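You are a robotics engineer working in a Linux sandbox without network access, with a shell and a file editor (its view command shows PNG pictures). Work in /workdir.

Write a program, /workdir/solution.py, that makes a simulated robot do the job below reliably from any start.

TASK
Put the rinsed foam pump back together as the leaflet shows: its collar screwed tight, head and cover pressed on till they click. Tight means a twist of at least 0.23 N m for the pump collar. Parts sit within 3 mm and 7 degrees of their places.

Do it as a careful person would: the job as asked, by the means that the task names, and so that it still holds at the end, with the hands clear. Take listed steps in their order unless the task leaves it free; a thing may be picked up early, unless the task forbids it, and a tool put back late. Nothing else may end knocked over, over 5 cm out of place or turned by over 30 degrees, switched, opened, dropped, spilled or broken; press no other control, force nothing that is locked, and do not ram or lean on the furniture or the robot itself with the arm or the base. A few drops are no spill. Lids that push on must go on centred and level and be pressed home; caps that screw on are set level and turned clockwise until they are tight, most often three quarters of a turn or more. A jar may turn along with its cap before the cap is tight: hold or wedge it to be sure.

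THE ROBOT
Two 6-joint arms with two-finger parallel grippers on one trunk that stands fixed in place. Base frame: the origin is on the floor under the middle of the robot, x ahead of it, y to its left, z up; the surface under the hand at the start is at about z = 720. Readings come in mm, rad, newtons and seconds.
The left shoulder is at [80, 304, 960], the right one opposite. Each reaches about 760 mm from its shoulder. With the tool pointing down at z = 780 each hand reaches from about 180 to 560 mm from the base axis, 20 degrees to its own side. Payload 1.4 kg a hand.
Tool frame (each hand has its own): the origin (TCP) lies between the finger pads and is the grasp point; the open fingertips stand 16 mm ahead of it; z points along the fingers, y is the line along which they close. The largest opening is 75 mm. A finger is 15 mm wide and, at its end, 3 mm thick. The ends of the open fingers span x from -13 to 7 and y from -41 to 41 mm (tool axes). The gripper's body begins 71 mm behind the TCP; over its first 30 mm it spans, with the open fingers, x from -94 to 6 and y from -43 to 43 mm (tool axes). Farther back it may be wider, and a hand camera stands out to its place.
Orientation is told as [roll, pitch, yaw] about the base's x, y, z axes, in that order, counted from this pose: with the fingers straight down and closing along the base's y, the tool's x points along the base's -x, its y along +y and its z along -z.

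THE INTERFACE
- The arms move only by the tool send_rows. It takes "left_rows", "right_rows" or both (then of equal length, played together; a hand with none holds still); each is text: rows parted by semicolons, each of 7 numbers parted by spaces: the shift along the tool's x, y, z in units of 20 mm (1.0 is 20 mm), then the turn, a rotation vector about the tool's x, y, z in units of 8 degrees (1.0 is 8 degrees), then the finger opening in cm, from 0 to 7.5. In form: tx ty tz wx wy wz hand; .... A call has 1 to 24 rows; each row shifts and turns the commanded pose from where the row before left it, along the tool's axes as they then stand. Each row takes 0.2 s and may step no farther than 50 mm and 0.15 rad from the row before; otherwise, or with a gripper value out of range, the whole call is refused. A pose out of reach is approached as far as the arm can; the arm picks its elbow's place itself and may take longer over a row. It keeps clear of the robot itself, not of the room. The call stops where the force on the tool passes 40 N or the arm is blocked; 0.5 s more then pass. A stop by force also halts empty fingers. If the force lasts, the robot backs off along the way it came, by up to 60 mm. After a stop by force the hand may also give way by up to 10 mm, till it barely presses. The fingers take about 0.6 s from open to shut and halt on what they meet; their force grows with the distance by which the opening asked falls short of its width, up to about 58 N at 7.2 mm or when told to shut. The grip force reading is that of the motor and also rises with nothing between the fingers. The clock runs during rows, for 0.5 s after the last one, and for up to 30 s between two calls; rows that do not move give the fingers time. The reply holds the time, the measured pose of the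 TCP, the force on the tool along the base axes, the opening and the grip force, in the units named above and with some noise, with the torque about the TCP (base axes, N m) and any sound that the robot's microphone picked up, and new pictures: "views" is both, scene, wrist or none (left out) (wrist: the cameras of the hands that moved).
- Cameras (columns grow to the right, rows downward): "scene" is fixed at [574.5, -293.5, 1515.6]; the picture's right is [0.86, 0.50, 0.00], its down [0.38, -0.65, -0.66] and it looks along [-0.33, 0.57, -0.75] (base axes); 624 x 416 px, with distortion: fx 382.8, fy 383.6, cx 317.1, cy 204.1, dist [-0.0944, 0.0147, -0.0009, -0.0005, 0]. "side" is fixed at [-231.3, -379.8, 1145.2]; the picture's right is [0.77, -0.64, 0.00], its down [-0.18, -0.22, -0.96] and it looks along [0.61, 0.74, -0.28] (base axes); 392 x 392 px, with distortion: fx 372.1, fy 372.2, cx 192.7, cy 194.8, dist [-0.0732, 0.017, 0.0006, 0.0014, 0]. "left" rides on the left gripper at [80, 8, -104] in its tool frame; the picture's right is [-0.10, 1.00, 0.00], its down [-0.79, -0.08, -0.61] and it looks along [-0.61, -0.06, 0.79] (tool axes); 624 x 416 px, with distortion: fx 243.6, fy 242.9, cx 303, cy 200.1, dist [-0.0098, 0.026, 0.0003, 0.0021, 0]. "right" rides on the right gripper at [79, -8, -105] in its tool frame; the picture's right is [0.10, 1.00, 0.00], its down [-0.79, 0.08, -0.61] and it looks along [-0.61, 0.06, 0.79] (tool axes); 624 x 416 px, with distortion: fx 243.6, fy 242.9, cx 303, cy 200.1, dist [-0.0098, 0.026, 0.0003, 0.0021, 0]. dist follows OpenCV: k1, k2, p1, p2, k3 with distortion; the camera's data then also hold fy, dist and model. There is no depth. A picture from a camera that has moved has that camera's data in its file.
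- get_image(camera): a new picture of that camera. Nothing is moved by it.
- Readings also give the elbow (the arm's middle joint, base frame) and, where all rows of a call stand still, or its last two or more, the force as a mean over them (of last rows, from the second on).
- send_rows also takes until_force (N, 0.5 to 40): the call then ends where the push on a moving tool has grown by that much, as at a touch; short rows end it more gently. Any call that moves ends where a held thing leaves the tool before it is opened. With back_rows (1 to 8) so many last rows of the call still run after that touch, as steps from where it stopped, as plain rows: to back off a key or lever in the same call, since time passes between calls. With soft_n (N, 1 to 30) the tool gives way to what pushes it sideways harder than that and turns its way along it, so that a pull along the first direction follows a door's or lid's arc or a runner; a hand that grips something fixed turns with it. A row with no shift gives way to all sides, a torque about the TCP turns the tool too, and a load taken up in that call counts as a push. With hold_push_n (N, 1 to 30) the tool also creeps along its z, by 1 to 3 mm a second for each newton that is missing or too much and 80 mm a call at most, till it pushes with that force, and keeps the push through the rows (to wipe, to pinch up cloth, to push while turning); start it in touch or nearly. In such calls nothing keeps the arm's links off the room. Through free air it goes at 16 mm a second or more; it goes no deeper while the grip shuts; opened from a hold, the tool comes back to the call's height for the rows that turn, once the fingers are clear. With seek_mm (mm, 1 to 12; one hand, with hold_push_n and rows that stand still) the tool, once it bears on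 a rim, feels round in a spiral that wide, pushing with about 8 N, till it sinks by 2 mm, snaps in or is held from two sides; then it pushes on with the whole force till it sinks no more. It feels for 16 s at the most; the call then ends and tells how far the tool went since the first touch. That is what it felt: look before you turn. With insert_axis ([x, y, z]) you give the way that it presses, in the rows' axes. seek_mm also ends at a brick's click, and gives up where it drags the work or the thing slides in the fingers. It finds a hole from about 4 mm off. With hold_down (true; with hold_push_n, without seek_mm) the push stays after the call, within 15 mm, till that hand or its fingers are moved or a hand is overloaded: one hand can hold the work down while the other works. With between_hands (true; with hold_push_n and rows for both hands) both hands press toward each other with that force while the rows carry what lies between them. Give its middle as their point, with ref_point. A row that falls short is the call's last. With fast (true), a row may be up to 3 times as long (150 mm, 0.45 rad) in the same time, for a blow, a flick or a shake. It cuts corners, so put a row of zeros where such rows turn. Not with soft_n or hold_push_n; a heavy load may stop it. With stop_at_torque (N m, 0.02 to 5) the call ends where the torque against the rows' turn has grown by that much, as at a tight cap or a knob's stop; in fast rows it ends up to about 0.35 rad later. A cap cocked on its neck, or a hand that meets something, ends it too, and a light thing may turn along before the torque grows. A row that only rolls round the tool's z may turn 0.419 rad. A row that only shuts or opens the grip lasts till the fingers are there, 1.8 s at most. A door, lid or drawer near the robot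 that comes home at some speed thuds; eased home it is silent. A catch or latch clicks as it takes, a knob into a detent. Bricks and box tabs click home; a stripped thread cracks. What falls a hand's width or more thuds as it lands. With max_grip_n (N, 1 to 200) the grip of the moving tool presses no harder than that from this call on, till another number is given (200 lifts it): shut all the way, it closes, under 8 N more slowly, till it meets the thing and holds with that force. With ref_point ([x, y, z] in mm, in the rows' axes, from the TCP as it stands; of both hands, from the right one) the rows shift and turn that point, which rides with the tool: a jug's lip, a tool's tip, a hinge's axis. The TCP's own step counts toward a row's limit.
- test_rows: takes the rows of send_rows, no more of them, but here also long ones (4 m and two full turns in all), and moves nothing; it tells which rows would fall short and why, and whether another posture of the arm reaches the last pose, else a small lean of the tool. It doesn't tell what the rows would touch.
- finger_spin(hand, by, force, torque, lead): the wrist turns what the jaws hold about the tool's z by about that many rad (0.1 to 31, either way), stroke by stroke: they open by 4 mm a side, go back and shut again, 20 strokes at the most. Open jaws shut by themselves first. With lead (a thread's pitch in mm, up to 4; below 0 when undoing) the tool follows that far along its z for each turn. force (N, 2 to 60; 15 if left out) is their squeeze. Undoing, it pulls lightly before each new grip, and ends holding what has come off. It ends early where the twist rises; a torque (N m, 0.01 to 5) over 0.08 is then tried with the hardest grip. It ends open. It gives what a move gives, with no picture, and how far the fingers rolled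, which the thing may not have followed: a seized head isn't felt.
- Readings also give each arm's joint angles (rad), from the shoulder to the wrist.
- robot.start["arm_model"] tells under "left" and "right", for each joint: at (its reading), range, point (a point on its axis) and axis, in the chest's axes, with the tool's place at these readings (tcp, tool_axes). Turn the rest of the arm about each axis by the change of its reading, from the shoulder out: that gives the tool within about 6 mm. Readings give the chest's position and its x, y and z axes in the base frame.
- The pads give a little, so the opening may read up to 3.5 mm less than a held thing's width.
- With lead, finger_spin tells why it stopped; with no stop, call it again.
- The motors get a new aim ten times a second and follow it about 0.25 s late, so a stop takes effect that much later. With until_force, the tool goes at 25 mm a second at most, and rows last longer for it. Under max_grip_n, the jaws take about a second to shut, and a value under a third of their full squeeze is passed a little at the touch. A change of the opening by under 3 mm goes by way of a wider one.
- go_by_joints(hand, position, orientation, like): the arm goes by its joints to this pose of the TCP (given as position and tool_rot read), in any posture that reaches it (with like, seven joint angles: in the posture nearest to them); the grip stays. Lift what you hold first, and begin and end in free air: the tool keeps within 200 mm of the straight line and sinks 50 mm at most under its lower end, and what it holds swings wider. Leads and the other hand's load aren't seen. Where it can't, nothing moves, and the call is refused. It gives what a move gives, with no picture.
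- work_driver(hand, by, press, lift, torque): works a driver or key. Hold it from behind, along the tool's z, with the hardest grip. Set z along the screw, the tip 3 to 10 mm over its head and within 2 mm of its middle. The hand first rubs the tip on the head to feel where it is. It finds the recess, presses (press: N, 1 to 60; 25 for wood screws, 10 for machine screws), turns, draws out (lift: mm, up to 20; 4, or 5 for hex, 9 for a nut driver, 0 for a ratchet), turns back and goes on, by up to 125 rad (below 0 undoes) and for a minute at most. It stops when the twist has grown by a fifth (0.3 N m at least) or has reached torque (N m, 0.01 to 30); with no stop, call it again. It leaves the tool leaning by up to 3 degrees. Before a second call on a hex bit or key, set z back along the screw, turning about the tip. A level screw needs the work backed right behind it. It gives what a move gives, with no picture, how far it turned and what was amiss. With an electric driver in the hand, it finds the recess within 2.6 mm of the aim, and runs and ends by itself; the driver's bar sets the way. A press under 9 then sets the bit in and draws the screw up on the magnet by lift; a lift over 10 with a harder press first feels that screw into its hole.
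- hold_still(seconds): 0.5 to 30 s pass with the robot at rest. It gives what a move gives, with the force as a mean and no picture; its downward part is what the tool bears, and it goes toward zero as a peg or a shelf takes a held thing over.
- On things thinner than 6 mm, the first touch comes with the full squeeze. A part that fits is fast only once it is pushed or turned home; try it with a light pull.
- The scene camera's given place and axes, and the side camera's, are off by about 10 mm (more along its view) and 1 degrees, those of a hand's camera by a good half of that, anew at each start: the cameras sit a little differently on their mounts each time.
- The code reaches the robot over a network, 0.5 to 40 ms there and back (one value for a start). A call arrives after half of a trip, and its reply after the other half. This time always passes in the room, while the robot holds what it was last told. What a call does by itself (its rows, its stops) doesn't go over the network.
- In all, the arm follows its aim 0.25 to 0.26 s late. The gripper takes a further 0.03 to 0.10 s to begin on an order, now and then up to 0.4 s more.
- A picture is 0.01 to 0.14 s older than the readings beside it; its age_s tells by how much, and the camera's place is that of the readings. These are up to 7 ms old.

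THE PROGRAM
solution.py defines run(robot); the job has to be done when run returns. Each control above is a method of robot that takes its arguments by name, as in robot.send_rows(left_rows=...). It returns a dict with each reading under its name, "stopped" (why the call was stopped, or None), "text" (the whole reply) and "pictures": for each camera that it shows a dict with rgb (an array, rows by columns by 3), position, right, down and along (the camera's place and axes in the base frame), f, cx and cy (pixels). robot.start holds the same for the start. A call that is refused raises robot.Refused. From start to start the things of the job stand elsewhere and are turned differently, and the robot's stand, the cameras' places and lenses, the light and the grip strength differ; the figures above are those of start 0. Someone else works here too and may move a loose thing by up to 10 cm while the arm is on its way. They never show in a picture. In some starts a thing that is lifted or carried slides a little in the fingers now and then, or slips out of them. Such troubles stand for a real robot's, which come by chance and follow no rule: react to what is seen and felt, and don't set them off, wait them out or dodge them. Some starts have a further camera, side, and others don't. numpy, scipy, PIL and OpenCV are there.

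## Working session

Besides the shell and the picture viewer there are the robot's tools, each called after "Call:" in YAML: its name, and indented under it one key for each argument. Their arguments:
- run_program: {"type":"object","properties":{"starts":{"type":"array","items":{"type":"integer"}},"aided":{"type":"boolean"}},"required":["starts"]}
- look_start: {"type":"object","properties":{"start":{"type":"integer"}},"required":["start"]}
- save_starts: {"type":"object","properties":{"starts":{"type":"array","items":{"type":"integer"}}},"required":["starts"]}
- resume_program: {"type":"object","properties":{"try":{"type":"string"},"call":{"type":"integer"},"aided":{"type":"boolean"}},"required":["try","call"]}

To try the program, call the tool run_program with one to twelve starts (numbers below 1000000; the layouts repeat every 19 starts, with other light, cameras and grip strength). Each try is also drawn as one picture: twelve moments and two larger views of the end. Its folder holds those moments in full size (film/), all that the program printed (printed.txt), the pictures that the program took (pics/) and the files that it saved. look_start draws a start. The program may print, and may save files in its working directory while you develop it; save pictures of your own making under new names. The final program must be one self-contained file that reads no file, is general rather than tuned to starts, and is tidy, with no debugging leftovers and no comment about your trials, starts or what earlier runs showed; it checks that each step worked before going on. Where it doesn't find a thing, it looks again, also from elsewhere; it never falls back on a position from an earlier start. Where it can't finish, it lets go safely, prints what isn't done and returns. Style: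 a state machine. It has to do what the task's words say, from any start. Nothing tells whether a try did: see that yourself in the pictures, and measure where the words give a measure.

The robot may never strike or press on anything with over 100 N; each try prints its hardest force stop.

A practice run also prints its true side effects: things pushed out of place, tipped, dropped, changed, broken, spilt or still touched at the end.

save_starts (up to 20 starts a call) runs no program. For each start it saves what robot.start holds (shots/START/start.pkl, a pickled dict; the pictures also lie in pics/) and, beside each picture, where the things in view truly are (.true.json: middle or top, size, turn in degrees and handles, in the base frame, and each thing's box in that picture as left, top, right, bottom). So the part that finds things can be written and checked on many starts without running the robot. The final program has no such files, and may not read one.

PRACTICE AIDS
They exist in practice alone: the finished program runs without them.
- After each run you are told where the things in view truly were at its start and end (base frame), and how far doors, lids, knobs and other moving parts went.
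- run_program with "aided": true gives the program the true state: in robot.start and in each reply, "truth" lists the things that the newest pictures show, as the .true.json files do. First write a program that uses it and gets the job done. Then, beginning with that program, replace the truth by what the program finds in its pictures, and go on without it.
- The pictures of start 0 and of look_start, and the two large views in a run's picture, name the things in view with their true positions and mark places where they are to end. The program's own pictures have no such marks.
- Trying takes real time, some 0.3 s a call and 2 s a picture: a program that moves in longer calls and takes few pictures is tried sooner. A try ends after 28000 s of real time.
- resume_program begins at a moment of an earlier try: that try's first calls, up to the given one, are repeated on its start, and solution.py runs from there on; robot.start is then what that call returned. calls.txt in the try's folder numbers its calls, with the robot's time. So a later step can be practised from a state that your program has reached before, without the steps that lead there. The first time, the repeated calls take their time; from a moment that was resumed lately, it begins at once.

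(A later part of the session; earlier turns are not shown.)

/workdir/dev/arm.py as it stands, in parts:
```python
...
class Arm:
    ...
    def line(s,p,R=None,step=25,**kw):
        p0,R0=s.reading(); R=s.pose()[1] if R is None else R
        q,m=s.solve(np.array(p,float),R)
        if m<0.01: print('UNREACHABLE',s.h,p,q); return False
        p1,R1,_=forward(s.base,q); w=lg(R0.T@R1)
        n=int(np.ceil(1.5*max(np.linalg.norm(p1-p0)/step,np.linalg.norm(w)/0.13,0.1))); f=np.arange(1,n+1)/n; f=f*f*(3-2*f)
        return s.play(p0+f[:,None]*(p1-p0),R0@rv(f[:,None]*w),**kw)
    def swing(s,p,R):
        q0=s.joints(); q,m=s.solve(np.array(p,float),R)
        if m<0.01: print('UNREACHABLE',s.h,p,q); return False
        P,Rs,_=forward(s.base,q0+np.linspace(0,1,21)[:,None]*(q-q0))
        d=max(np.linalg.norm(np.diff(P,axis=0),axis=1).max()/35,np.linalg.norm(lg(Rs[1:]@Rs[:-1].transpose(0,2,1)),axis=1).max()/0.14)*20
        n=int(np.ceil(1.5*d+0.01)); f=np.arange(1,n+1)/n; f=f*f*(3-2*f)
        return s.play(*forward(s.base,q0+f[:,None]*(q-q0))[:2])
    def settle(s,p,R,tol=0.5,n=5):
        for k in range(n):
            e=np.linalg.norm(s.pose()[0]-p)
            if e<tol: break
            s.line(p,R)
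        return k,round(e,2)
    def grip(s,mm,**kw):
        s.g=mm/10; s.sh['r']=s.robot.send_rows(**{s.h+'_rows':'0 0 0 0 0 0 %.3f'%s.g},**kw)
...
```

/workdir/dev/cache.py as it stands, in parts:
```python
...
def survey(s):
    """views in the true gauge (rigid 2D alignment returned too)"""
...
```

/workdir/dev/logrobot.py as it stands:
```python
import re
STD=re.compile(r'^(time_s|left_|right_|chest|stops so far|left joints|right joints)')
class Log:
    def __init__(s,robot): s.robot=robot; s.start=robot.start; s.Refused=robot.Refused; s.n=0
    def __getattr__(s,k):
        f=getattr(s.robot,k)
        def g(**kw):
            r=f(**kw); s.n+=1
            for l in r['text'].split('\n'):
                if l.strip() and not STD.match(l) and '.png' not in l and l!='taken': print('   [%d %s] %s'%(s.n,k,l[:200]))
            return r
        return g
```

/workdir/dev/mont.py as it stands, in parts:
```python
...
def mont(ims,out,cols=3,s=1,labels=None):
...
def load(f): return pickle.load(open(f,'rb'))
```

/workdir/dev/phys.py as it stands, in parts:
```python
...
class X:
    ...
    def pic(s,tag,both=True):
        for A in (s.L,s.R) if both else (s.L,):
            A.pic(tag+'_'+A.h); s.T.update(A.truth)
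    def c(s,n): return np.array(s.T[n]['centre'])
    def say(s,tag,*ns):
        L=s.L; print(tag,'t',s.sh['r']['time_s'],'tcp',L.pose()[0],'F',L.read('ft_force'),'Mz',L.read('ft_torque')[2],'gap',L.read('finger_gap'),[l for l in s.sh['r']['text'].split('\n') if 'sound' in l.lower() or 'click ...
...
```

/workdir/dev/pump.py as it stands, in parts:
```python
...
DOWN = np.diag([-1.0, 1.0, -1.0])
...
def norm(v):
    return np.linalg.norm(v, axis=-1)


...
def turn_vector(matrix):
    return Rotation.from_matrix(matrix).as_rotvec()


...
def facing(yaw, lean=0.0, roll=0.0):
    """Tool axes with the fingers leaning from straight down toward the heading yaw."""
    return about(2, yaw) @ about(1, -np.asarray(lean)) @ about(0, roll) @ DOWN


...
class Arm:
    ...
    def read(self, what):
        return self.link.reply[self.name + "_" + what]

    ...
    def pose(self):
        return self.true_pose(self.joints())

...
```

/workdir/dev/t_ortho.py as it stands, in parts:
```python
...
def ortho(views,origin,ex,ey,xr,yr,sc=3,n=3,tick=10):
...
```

View /workdir/pics/m.png

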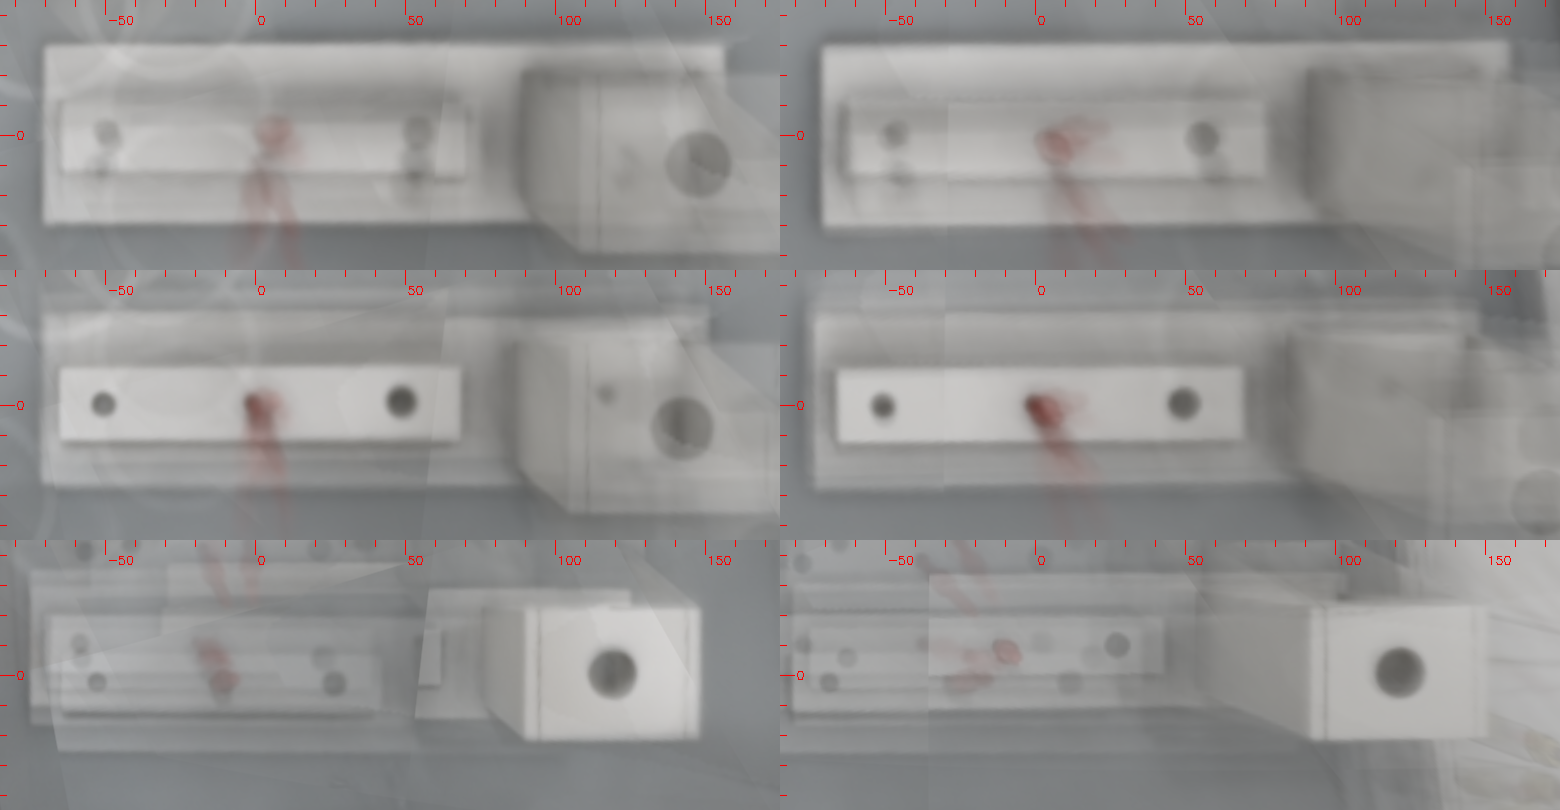

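View /workdir/pics/n.png

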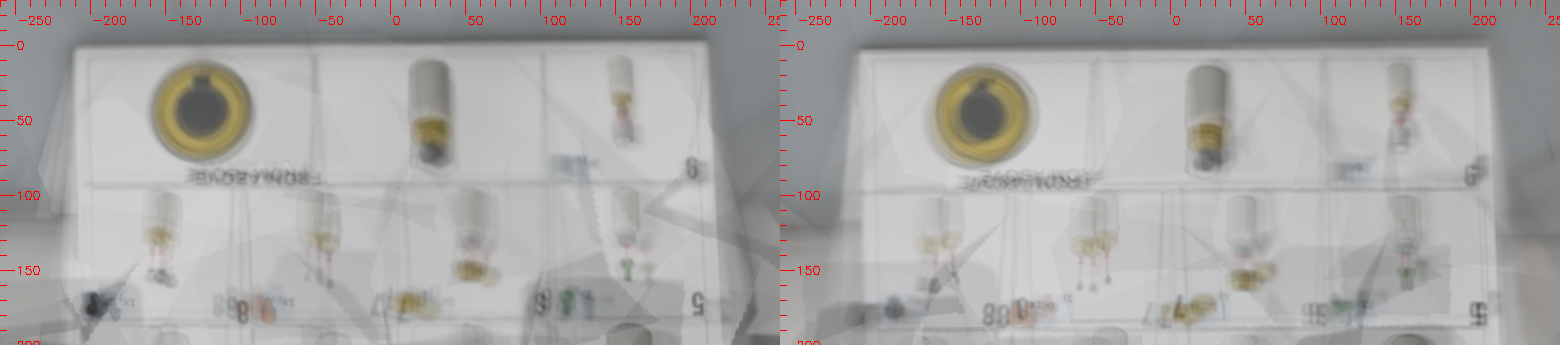

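```bash
cd /workdir; tail -4 runs/024*/calls.txt | cut -c1-250; ls runs/024*/ | head -30; cat > solution.py <<'E'
import sys; sys.path.insert(0,'/workdir/dev')
from phys import *
from logrobot import Log
def run(robot):
    robot=Log(robot); x=X(robot); L,R=x.L,x.R; L.g=7
    x.pic('tmp'); W=x.c('bottle'); x.say('start','collar','bottle')
    R.g=7.5; R.swing([300,-150,930],facing(1.2,0.8))
    Rt=facing(0.8); L.line([W[0],W[1],900],L.pose()[1]); L.line([W[0],W[1],900],Rt); L.settle([W[0],W[1],900],Rt); L.line([W[0],W[1],846],Rt,8); L.settle([W[0],W[1],846],Rt)
    L.grip(0,max_grip_n=40); L.line([W[0],W[1],926],Rt); W=np.array([320,100.]); L.line([*W,926],Rt); L.settle([*W,926],Rt); x.pic('tmp'); x.say('lifted','collar','bottle')
    B=x.c('bottle'); Rh=facing(1.2,1.35); ph=np.r_[B[:2],B[2]-59+45]-Rh[:,2]*3
    R.swing(ph-Rh[:,2]*90,Rh); R.settle(ph-Rh[:,2]*90,Rh); x.pic('hold_a'); R.line(ph,Rh,10); R.settle(ph,Rh); x.pic('hold_b'); R.grip(0,max_grip_n=45); L.grip(0,max_grip_n=58); x.pic('hold_c'); x.say('held','collar','bottle'); print(R.read('finger_gap'))
    for k in range(24):
        x.sh['r']=r=robot.send_rows(left_rows='0 0 0 0 0 0.4 0;0 0 0 0 0 0 0;0 0 0 0 0 0 0'); x.pic('tmp',False)
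        print(k,'yaw %.1f'%np.degrees(L.read('tool_rot')[2]),'%.1f'%np.degrees(R.read('tool_rot')[2]),'ML',L.read('ft_torque'),'MR',R.read('ft_torque'),'F',L.read('ft_force'),[x.T[n]['yaw'] for n in ('collar','bottle')],x.T['collar']['centre'],x.T['bottle']['centre'])
        if abs(L.read('ft_torque')[2])>0.7: break
    print(r['text'])
    x.sh['r']=robot.send_rows(left_rows='0 0 0 0 0 -1 0;0 0 0 0 0 0 0'); x.say('back','collar','bottle')
    R.grip(75); R.line(ph-Rh[:,2]*90,Rh); x.pic('tmp'); x.say('free','collar','bottle')
    L.line([*W,846],Rt if 0 else L.pose()[1],8); L.grip(70); L.line([*W,930]); x.pic('end'); x.say('end','collar','bottle')
E
```

```text
439 427.0 s send_rows
440 428.1 s send_rows
441 428.1 s get_image
442 428.1 s get_image
calls.txt
collar_in_left.pkl
collar_in_right.pkl
film
film.png
pics
printed.txt
solution.py
tmp_left.pkl
tmp_right.pkl
```

Call:
resume_program:
  try: "024_start13"
  call: 440
  aided: true

```text
start 13: the program ran to its end; ended at 478 s after 58 calls; force stops 1, the hardest at 40 N; side effects: filter housing tipped; filter housing was pushed out of place; picture: runs/026_start13/film.png
truly, at the start (base frame, mm): pump bottle middle [230.0, 228.0, 779.0], turned 161.0 degrees; pump barrel middle [400.0, 55.0, 732.0], turned -56.0 degrees; pump spring middle [331.0, 457.0, 738.0], turned 136.0 degrees; valve pin middle [272.0, 333.0, 748.0], turned -86.0 degrees; pump piston middle [331.0, 152.0, 743.0], turned 58.0 degrees; foam mesh middle [339.0, 267.0, 730.0], turned -160.0 degrees; pump collar middle [270.0, 16.0, 735.0], turned 43.0 degrees; pump head middle [218.0, 119.0, 734.0], turned 162.0 degrees; pump cover middle [453.0, 211.0, 747.0], turned -68.0 degrees; parts holder middle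 [317.0, 336.0, 762.0], turned -86.0 degrees; filter housing middle [305.0, -145.0, 785.0], turned -90.0 degrees; filter housing middle [393.0, -145.0, 785.0], turned -90.0 degrees; filter housing middle [481.0, -145.0, 785.0], turned -90.0 degrees; sediment cartridge middle [305.0, -240.0, 777.0], turned -90.0 degrees; drip grid middle [227.0, -200.0, 733.0], turned -90.0 degrees; carbon cartridge middle [393.0, -240.0, 777.0], turned -90.0 degrees
truly, at the end (base frame, mm): pump bottle middle [319.0, 101.0, 779.0], turned 11.0 degrees; pump piston middle [320.0, 100.0, 844.0], turned -103.0 degrees; foam mesh middle [339.0, 267.0, 730.0], turned -160.0 degrees; pump collar middle [319.0, 101.0, 841.0], turned 104.0 degrees; pump head middle [218.0, 119.0, 734.0], turned 162.0 degrees; pump cover middle [453.0, 211.0, 747.0], turned -68.0 degrees; filter housing middle [319.0, -43.0, 748.0], turned 158.0 degrees; filter housing middle [393.0, -145.0, 785.0], turned -90.0 degrees; filter housing middle [481.0, -145.0, 785.0], turned -90.0 degrees; drip grid middle [227.0, -200.0, 733.0], turned -90.0 degrees; sediment cartridge middle [305.0, -240.0, 777.0], turned -90.0 degrees; parts holder middle [317.0, 336.0, 762.0], turned -86.0 degrees; carbon cartridge middle [393.0, -240.0, 777.0], turned -90.0 degrees; ceramic cartridge middle [481.0, -240.0, 777.0], turned -90.0 degrees; leaflet middle [637.0, 213.0, 853.0], turned -89.0 degrees
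 stop); the commanded pose is now the measured one
!! right stopped in row 9 (right hand): the force on the tool passed its limit at 40 N (the readings are from after the stop); the commanded pose is now the measured one []
held t 462.7 tcp [319.45 101.66 923.48] F [0.9, 0.6, -0.6] Mz 0.03 gap 49.9 [] None [('collar', [320.0, 101.0, 917.0], 1, 112.0), ('bottle', [320.0, 102.0, 856.0], 1, 13.0)]
56.8
0 yaw 45.2 59.8 ML [0.03, 0.08, 0.22] MR [-0.01, -0.09, -0.1] F [-1.0, -0.2, -1.5] [111.0, 12.0] [321.0, 100.0, 917.0] [320.0, 102.0, 855.0]
1 yaw 43.0 60.1 ML [0.06, 0.12, 0.27] MR [-0.04, -0.13, -0.23] F [-1.3, -0.6, -1.9] [109.0, 12.0] [322.0, 100.0, 917.0] [322.0, 101.0, 855.0]
2 yaw 40.5 59.3 ML [-0.04, 0.17, 0.4] MR [0.04, -0.24, -0.4] F [0.7, 0.2, -1.3] [106.0, 11.0] [324.0, 99.0, 917.0] [324.0, 100.0, 855.0]
3 yaw 38.8 59.1 ML [-0.29, 0.29, 0.64] MR [0.3, -0.36, -0.58] F [0.5, 0.7, -1.6] [105.0, 10.0] [326.0, 99.0, 918.0] [326.0, 99.0, 856.0]
4 yaw 36.4 59.0 ML [-0.31, 0.24, 0.79] MR [0.35, -0.28, -0.73] F [0.2, 0.6, -1.4] [102.0, 9.0] [328.0, 99.0, 919.0] [329.0, 99.0, 857.0]
time_s: 468.4
left_position: [327.2, 99.3, 922.3]
left_tool_rot: [0.005, 0.025, 0.635]
left_ft_force: [0.2, 0.6, -1.4]
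left_mean force: [-0.47, 1.72, -1.47]
left_ft_torque: [-0.31, 0.24, 0.79]
left_finger_gap: 49.9
left_gripper_force: 52.9
left_joint angles: [0.513, 0.33, 0.0, 1.676, 1.154, 1.55, 1.148]
left_elbow: [151.5, 248.3, 1209.5]
right_position: [326.7, 99.6, 853.1]
right_tool_rot: [0.157, -1.347, 1.029]
right_ft_force: [-1.3, 0.0, -0.1]
right_mean force: [-1.63, -0.12, 0.36]
right_ft_torque: [0.35, -0.28, -0.73]
right_finger_gap: 56.8
right_gripper_force: 42.7
right_joint angles: [0.883, 0.574, 0.0, 2.41, -1.183, 1.271, -0.033]
right_elbow: [164.4, -170.9, 1181.1]
left joints allow a turn about the tool's z of: [3.316, -0.873]
chest position: [-0.1, 0.1, 960.0]
chest axes: [[1.0, 0.0, 0.0], [0.0, 1.0, 0.0], [0.0, 0.0, 1.0]]
stops so far: 2, the hardest at 44 N
back t 469.3 tcp [322.09 101.01 925.08] F [3.6, -0.3, -1.1] Mz 0.04 gap 49.9 [] None [('collar', [328.0, 99.0, 919.0], 0, 102.0), ('bottle', [329.0, 99.0, 857.0], 0, 9.0)]
free t 471.9 tcp [321.51 101.88 924.19] F [1.5, 1.0, -0.9] Mz -0.02 gap 49.9 [] None [('collar', [323.0, 102.0, 918.0], 1, 105.0), ('bottle', [322.0, 103.0, 856.0], 1, 11.0)]
end t 478.0 tcp [317.91 100.86 927.98] F [0.8, -0.2, -0.7] Mz 0.01 gap 69.7 [] None [('collar', [319.0, 101.0, 841.0], 0, 104.0), ('bottle', [319.0, 101.0, 779.0], 0, 11.0)]
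```

```bash
cd /workdir/dev; python3 - <<'E'
from t_ortho import *
ims=[]
for s in (1,12,18,0,10,8):
    arms,views,P,T=survey(s)
    im=ortho(views,np.array([0,0,720.]),np.array([0,1.,0]),np.array([1.,0,0]),(-450,650),(80,760),0.72,n=4,tick=20)
    ims.append(im)
mont(ims,'/workdir/pics/m.png',2,1,[1,12,18,0,10,8])
E
grep -h "pick(" ../runs/0*/solution.py | grep -o "pick('[a-z]*',[^)]*)" | sort | uniq -c; grep -l "420,200,930" ../runs/*/solution.py | tail -1 | xargs cat | tail -40
```

```text
      1 pick('collar',4,51,20,-0.9)
      2 pick('collar',4,51,30,-0.9)
      1 pick('collar',4,51,60,-0.6)
      1 pick('cover',25,52,40,0.2)
      1 pick('cover',25,52,60,0.2)
      1 pick('head',14,36,40,-0.8)
      2 pick('head',14,36,40,0.2)
      1 pick('mesh',11,12,25,0.2)
      1 pick('mesh',13,12,25,-0.5)
      1 pick('pin',39,8,5,0.1)
      1 pick('piston',36,13,10,-0.5)
      1 pick('spring',29,10,5,0.2)
import sys; sys.path.insert(0,'/workdir/dev')
from arm import *; import pickle
SURVEY={'left':[(290,340,950,0,0,0),(400,330,930,0.3,0.1,0),(420,200,930,-0.3,0.15,0),(330,200,930,0.9,0,0),(240,300,930,-0.1,-0.25,0.3),(350,200,930,-1.7,0,0),(400,130,980,-0.5,0.6,0),(340,40,950,-0.9,0.2,-0.3),(260,120,930,-0.2,-0.2,0)],
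 'right':[(280,20,940,0.2,0,0),(330,30,950,0.9,0.15,0.3),(380,130,990,1.1,0.8,0),(350,-50,940,1.9,0,0),(420,-50,940,0.4,0.2,0),(300,-120,950,0.7,0.3,-0.3),(260,-100,940,0.1,-0.2,0)]}
def run(robot):
    sh={'r':robot.start}; L=Arm(robot,'left',sh); R=Arm(robot,'right',sh); out=[dict(robot.start)]
    L.g=R.g=0
    for A in (R,L):
        for x,y,z,a,b,c in SURVEY[A.h]:
            A.swing([x,y,z],facing(a,b,c))
            sh['r']=r=robot.send_rows(**{A.h+'_rows':'0 0 0 0 0 0 0'},views='wrist'); out.append(dict(r))
        A.swing([230,330*A.side,980],facing(0))
    pickle.dump(out,open('survey.pkl','wb'))
```

View /workdir/pics/m.png

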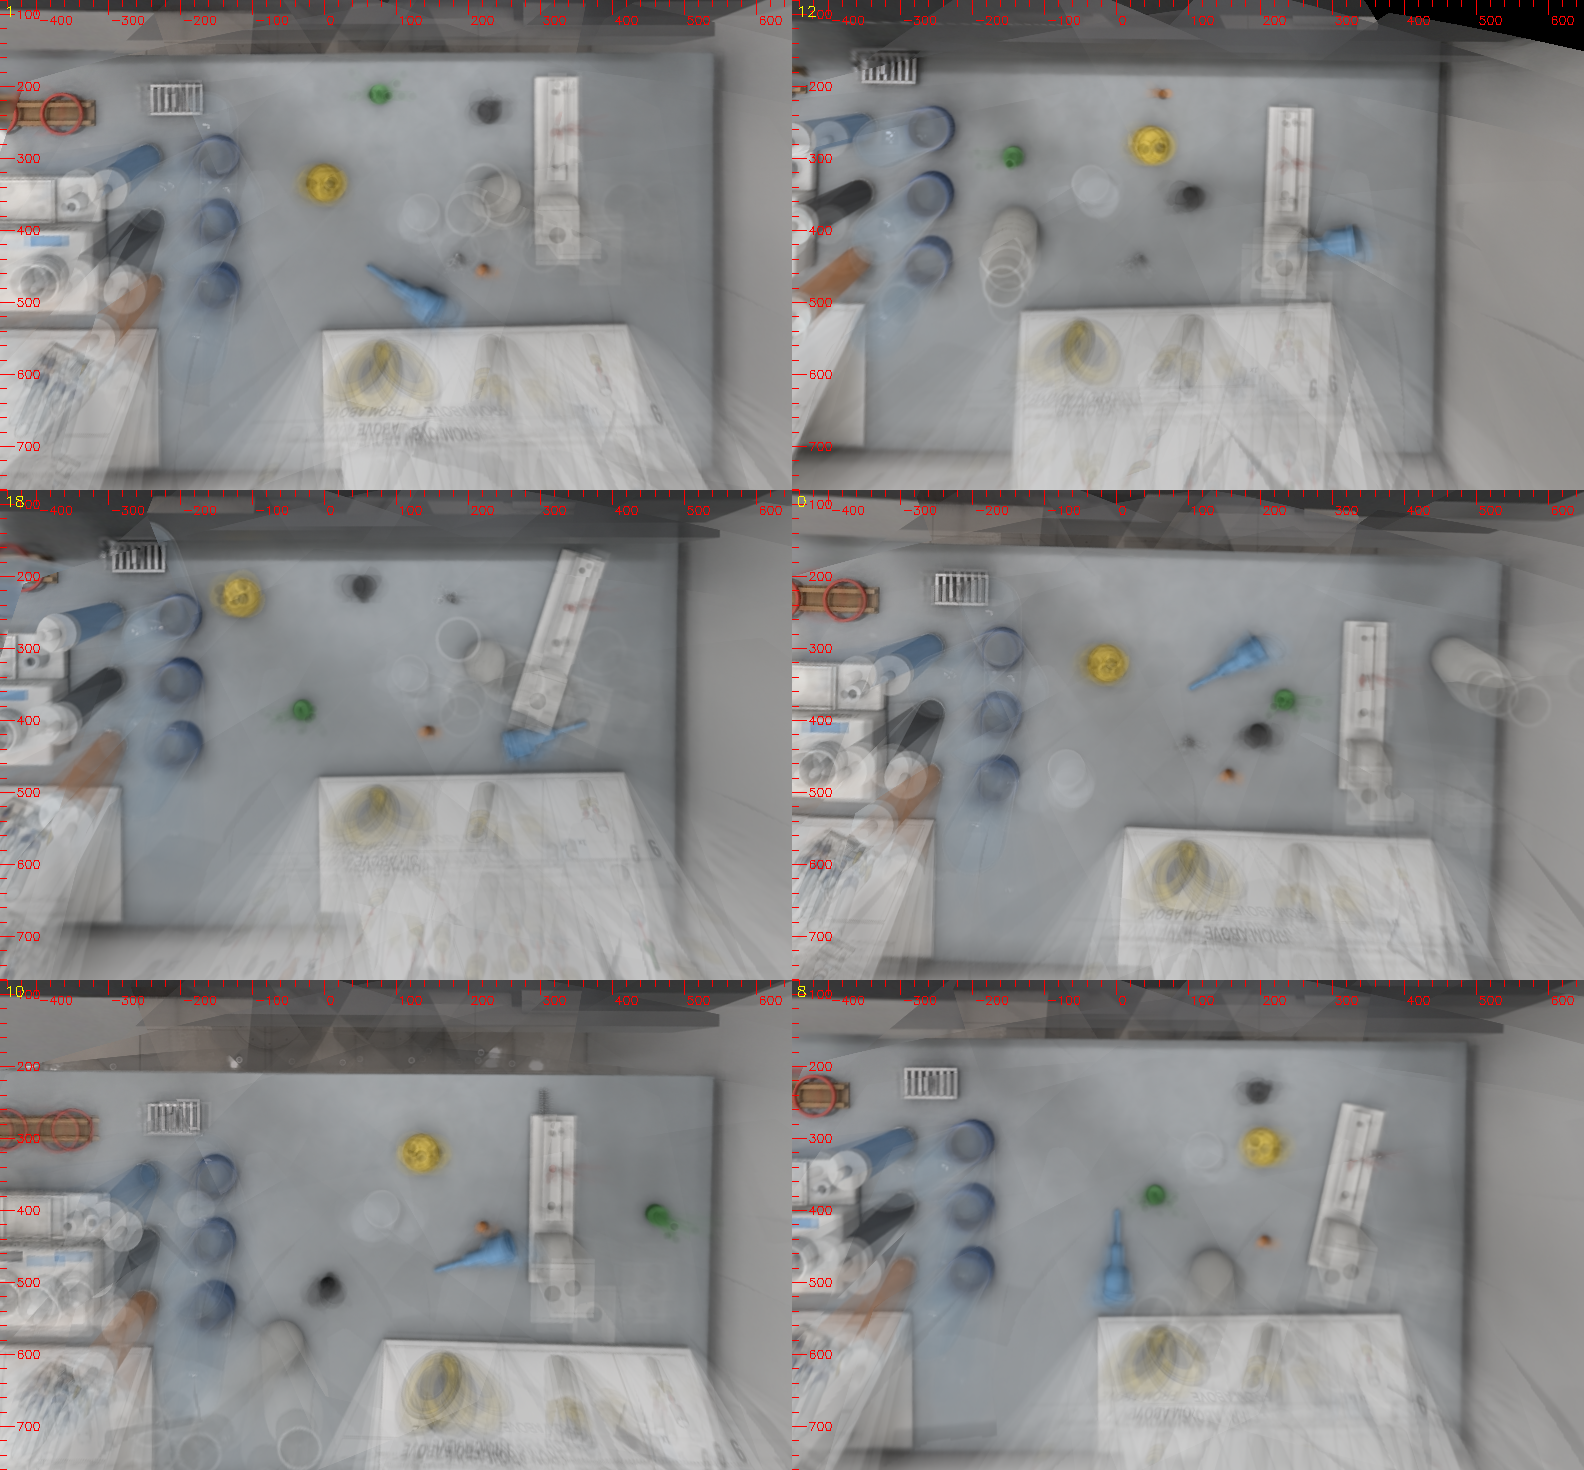

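View /workdir/start0/pics/000_side.png

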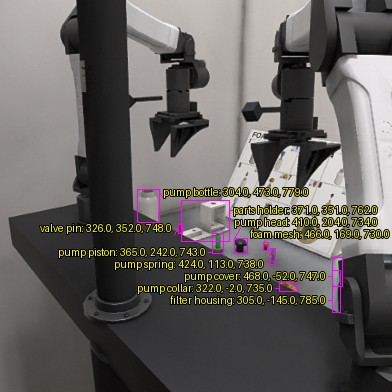

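```bash
cd /workdir/dev; python3 - <<'E'
import pickle,numpy as np
from pump import *
np.set_printoptions(suppress=True,linewidth=200,precision=1)
SURVEY={'left':[(290,340,950,0,0,0),(400,330,930,0.3,0.1,0),(420,200,930,-0.3,0.15,0),(330,200,930,0.9,0,0),(240,300,930,-0.1,-0.25,0.3),(350,200,930,-1.7,0,0),(400,130,980,-0.5,0.6,0),(340,40,950,-0.9,0.2,-0.3),(260,120,930,-0.2,-0.2,0)],
 'right':[(280,20,940,0.2,0,0),(330,30,950,0.9,0.15,0.3),(380,130,990,1.1,0.8,0),(350,-50,940,1.9,0,0),(420,-50,940,0.4,0.2,0),(300,-120,950,0.7,0.3,-0.3),(260,-100,940,0.1,-0.2,0)]}
for s in range(19):
    S=pickle.load(open(f'surveys/{s}.pkl','rb')); L=[('right',p) for p in SURVEY['right']]+[('left',p) for p in SURVEY['left']]
    e=[];a=[];F=[]
    for r,(h,p) in zip(S[1:],L):
        e.append(norm(np.array(r[h+'_position'])-p[:3])); R=Rotation.from_euler('xyz',r[h+'_tool_rot']).as_matrix()@DOWN
        a.append(np.degrees(norm(turn_vector(R.T@facing(*p[3:]))))); F.append(r[h+'_ft_force']+r[h+'_ft_torque'])
    print(s,'pos',np.round([np.mean(e),np.max(e)],1),'ang',np.round([np.mean(a),np.max(a)],1),'Fmax',np.abs(F).max(0)[:3],np.abs(F).max(0)[3:].round(2).tolist(),S[0]['left_position'],S[0]['right_position'],'side' in S[0]['pictures'])
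E
grep -rh "commanded\|out of reach\|left the\|slid\|slip" ../runs/*/printed.txt | sed 's/[0-9.]\+/N/g' | cut -c1-260 | sort | uniq -c | sort -rn | head -12
```

```text
0 pos [2.3 3.8] ang [0.6 0.9] Fmax [1.6 1.7 1.1] [0.01, 0.05, 0.04] [290.6, 363.7, 977.0] [272.7, 8.7, 977.4] True
1 pos [2.3 4.7] ang [0.6 0.9] Fmax [1.7 1.5 1.1] [0.05, 0.06, 0.03] [299.9, 258.0, 977.8] [272.3, 3.9, 977.5] True
2 pos [2.7 4.3] ang [0.5 1. ] Fmax [2.  1.1 1.3] [0.04, 0.05, 0.06] [327.4, 302.2, 978.1] [272.0, -26.6, 977.3] True
3 pos [2.4 4.3] ang [0.5 0.9] Fmax [1.2 1.6 0.9] [0.04, 0.06, 0.04] [270.1, 357.7, 1028.1] [272.2, 2.3, 978.3] True
4 pos [2.2 5. ] ang [0.5 1. ] Fmax [2.2 1.4 1.3] [0.06, 0.06, 0.05] [274.1, 420.4, 978.0] [270.7, 25.5, 977.2] True
5 pos [2.2 5.3] ang [0.5 0.9] Fmax [1.6 1.2 1. ] [0.04, 0.06, 0.04] [276.6, 281.6, 978.1] [312.2, -358.2, 972.8] True
6 pos [2.6 4.3] ang [0.6 1. ] Fmax [1.9 1.2 1.4] [0.06, 0.03, 0.03] [338.4, 371.2, 980.1] [272.0, 27.8, 976.7] True
7 pos [1.9 4. ] ang [0.5 0.7] Fmax [2.  1.9 1.7] [0.04, 0.04, 0.04] [298.5, 257.1, 978.1] [272.8, -4.0, 978.0] True
8 pos [2.6 4.1] ang [0.5 0.9] Fmax [1.4 1.4 1.4] [0.04, 0.05, 0.04] [296.0, 342.6, 978.0] [273.0, 5.7, 976.7] True
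9 pos [3.1 4.7] ang [0.5 0.8] Fmax [1.7 1.6 0.8] [0.05, 0.04, 0.05] [317.1, 368.1, 977.2] [270.3, 35.2, 976.3] True
10 pos [2.7 6.1] ang [0.6 1.2] Fmax [1.8 1.9 1. ] [0.04, 0.06, 0.04] [284.6, 274.3, 977.9] [302.4, -387.6, 974.7] True
11 pos [2.1 5.5] ang [0.6 1. ] Fmax [1.8 1.3 1.2] [0.04, 0.04, 0.05] [319.7, 275.2, 977.9] [270.7, 24.3, 977.0] True
12 pos [ 40.4 217.2] ang [ 15.8 102.2] Fmax [1.6 1.6 1.3] [0.08, 0.04, 0.04] [265.0, 71.3, 978.1] [283.3, -177.2, 1032.0] True
13 pos [2.5 4.3] ang [0.5 1. ] Fmax [1.8 1.1 1.5] [0.03, 0.05, 0.03] [259.0, 297.9, 977.5] [271.6, 28.3, 976.5] True
14 pos [2.1 4.8] ang [0.5 0.8] Fmax [2.3 1.3 1.6] [0.05, 0.03, 0.03] [326.8, 384.6, 977.3] [272.1, 4.6, 977.5] True
15 pos [2.8 4.7] ang [0.5 0.9] Fmax [1.5 1.2 0.9] [0.04, 0.05, 0.05] [272.1, 283.1, 977.7] [273.1, 15.1, 977.0] True
16 pos [2.5 6.6] ang [0.5 0.9] Fmax [1.8 1.3 1.4] [0.05, 0.05, 0.04] [268.0, 362.7, 1005.8] [272.2, 8.7, 977.4] True
17 pos [2.4 4.1] ang [0.5 1. ] Fmax [1.5 1.4 1.5] [0.06, 0.04, 0.05] [252.0, 369.5, 977.8] [272.4, -5.1, 977.5] True
18 pos [2.4 3.9] ang [0.5 1. ] Fmax [2.  1.5 1. ] [0.03, 0.05, 0.07] [293.2, 263.9, 978.1] [270.8, -38.0, 977.3] True
     72 !! left None ['left hand out of reach, approached as far as the arm can: row N (row N: the arm would meet the other arm; short by N mm and N rad)']
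     13 !! left None ["left hand out of reach, approached as far as the arm can: row N (row N: the arm would meet the robot's body; short by N mm and N rad)"]
      5 !! right None ['right hand out of reach, approached as far as the arm can: row N (row N: the arm would meet the other arm; short by N mm and N rad)']
      5    [N send_rows] left hand out of reach, approached as far as the arm can: row N (row N: the arm would meet the robot's body; short by N mm and N rad)
      3 !! left stopped in row N (left hand): the force on the tool passed its limit at N N (the readings are from after the stop); the commanded pose is now the measured one []
      2 stopped in row N (left hand): the force on the tool passed its limit at N N (the readings are from after the stop); the commanded pose is now the measured one ['stopped', 'text', 'time_s', 'left_position', 'left_tool_rot', 'left_ft_force', 'left_ft_torque', 'l
      1 bottle left N p [N N  N] dp [N N N] dR [N N N] F [N, N, -N] gap N N stopped in row N (left hand): the arm was blocked (forearm on something outside); the commanded pose is now the measured one
      1 bottle left N p [N N  N] dp [N N N] dR [N N N] F [N, -N, N] gap N N stopped in row N (left hand): the arm was blocked; the commanded pose is now the measured one
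      1 !! right stopped in row N (right hand): the force on the tool passed its limit at N N (the readings are from after the stop); the commanded pose is now the measured one []
      1    [N send_rows] stopped in row N (right hand): the force on the tool passed its limit at N N (the readings are from after the stop); the commanded pose is now the measured one
      1    N [ -N   N -N] [N, -N, N] [N N N] N N stopped in row N (left hand): the force on the tool passed its limit at N N (the readings are from after the stop); the commanded pose is now the measured one 
      1    N [ -N   N -N ] [-N, N, N] [N N N] N N stopped in row N (left hand): the force on the tool passed its limit at N N (the readings are from after the stop); the commanded pose is now the measured one 
```

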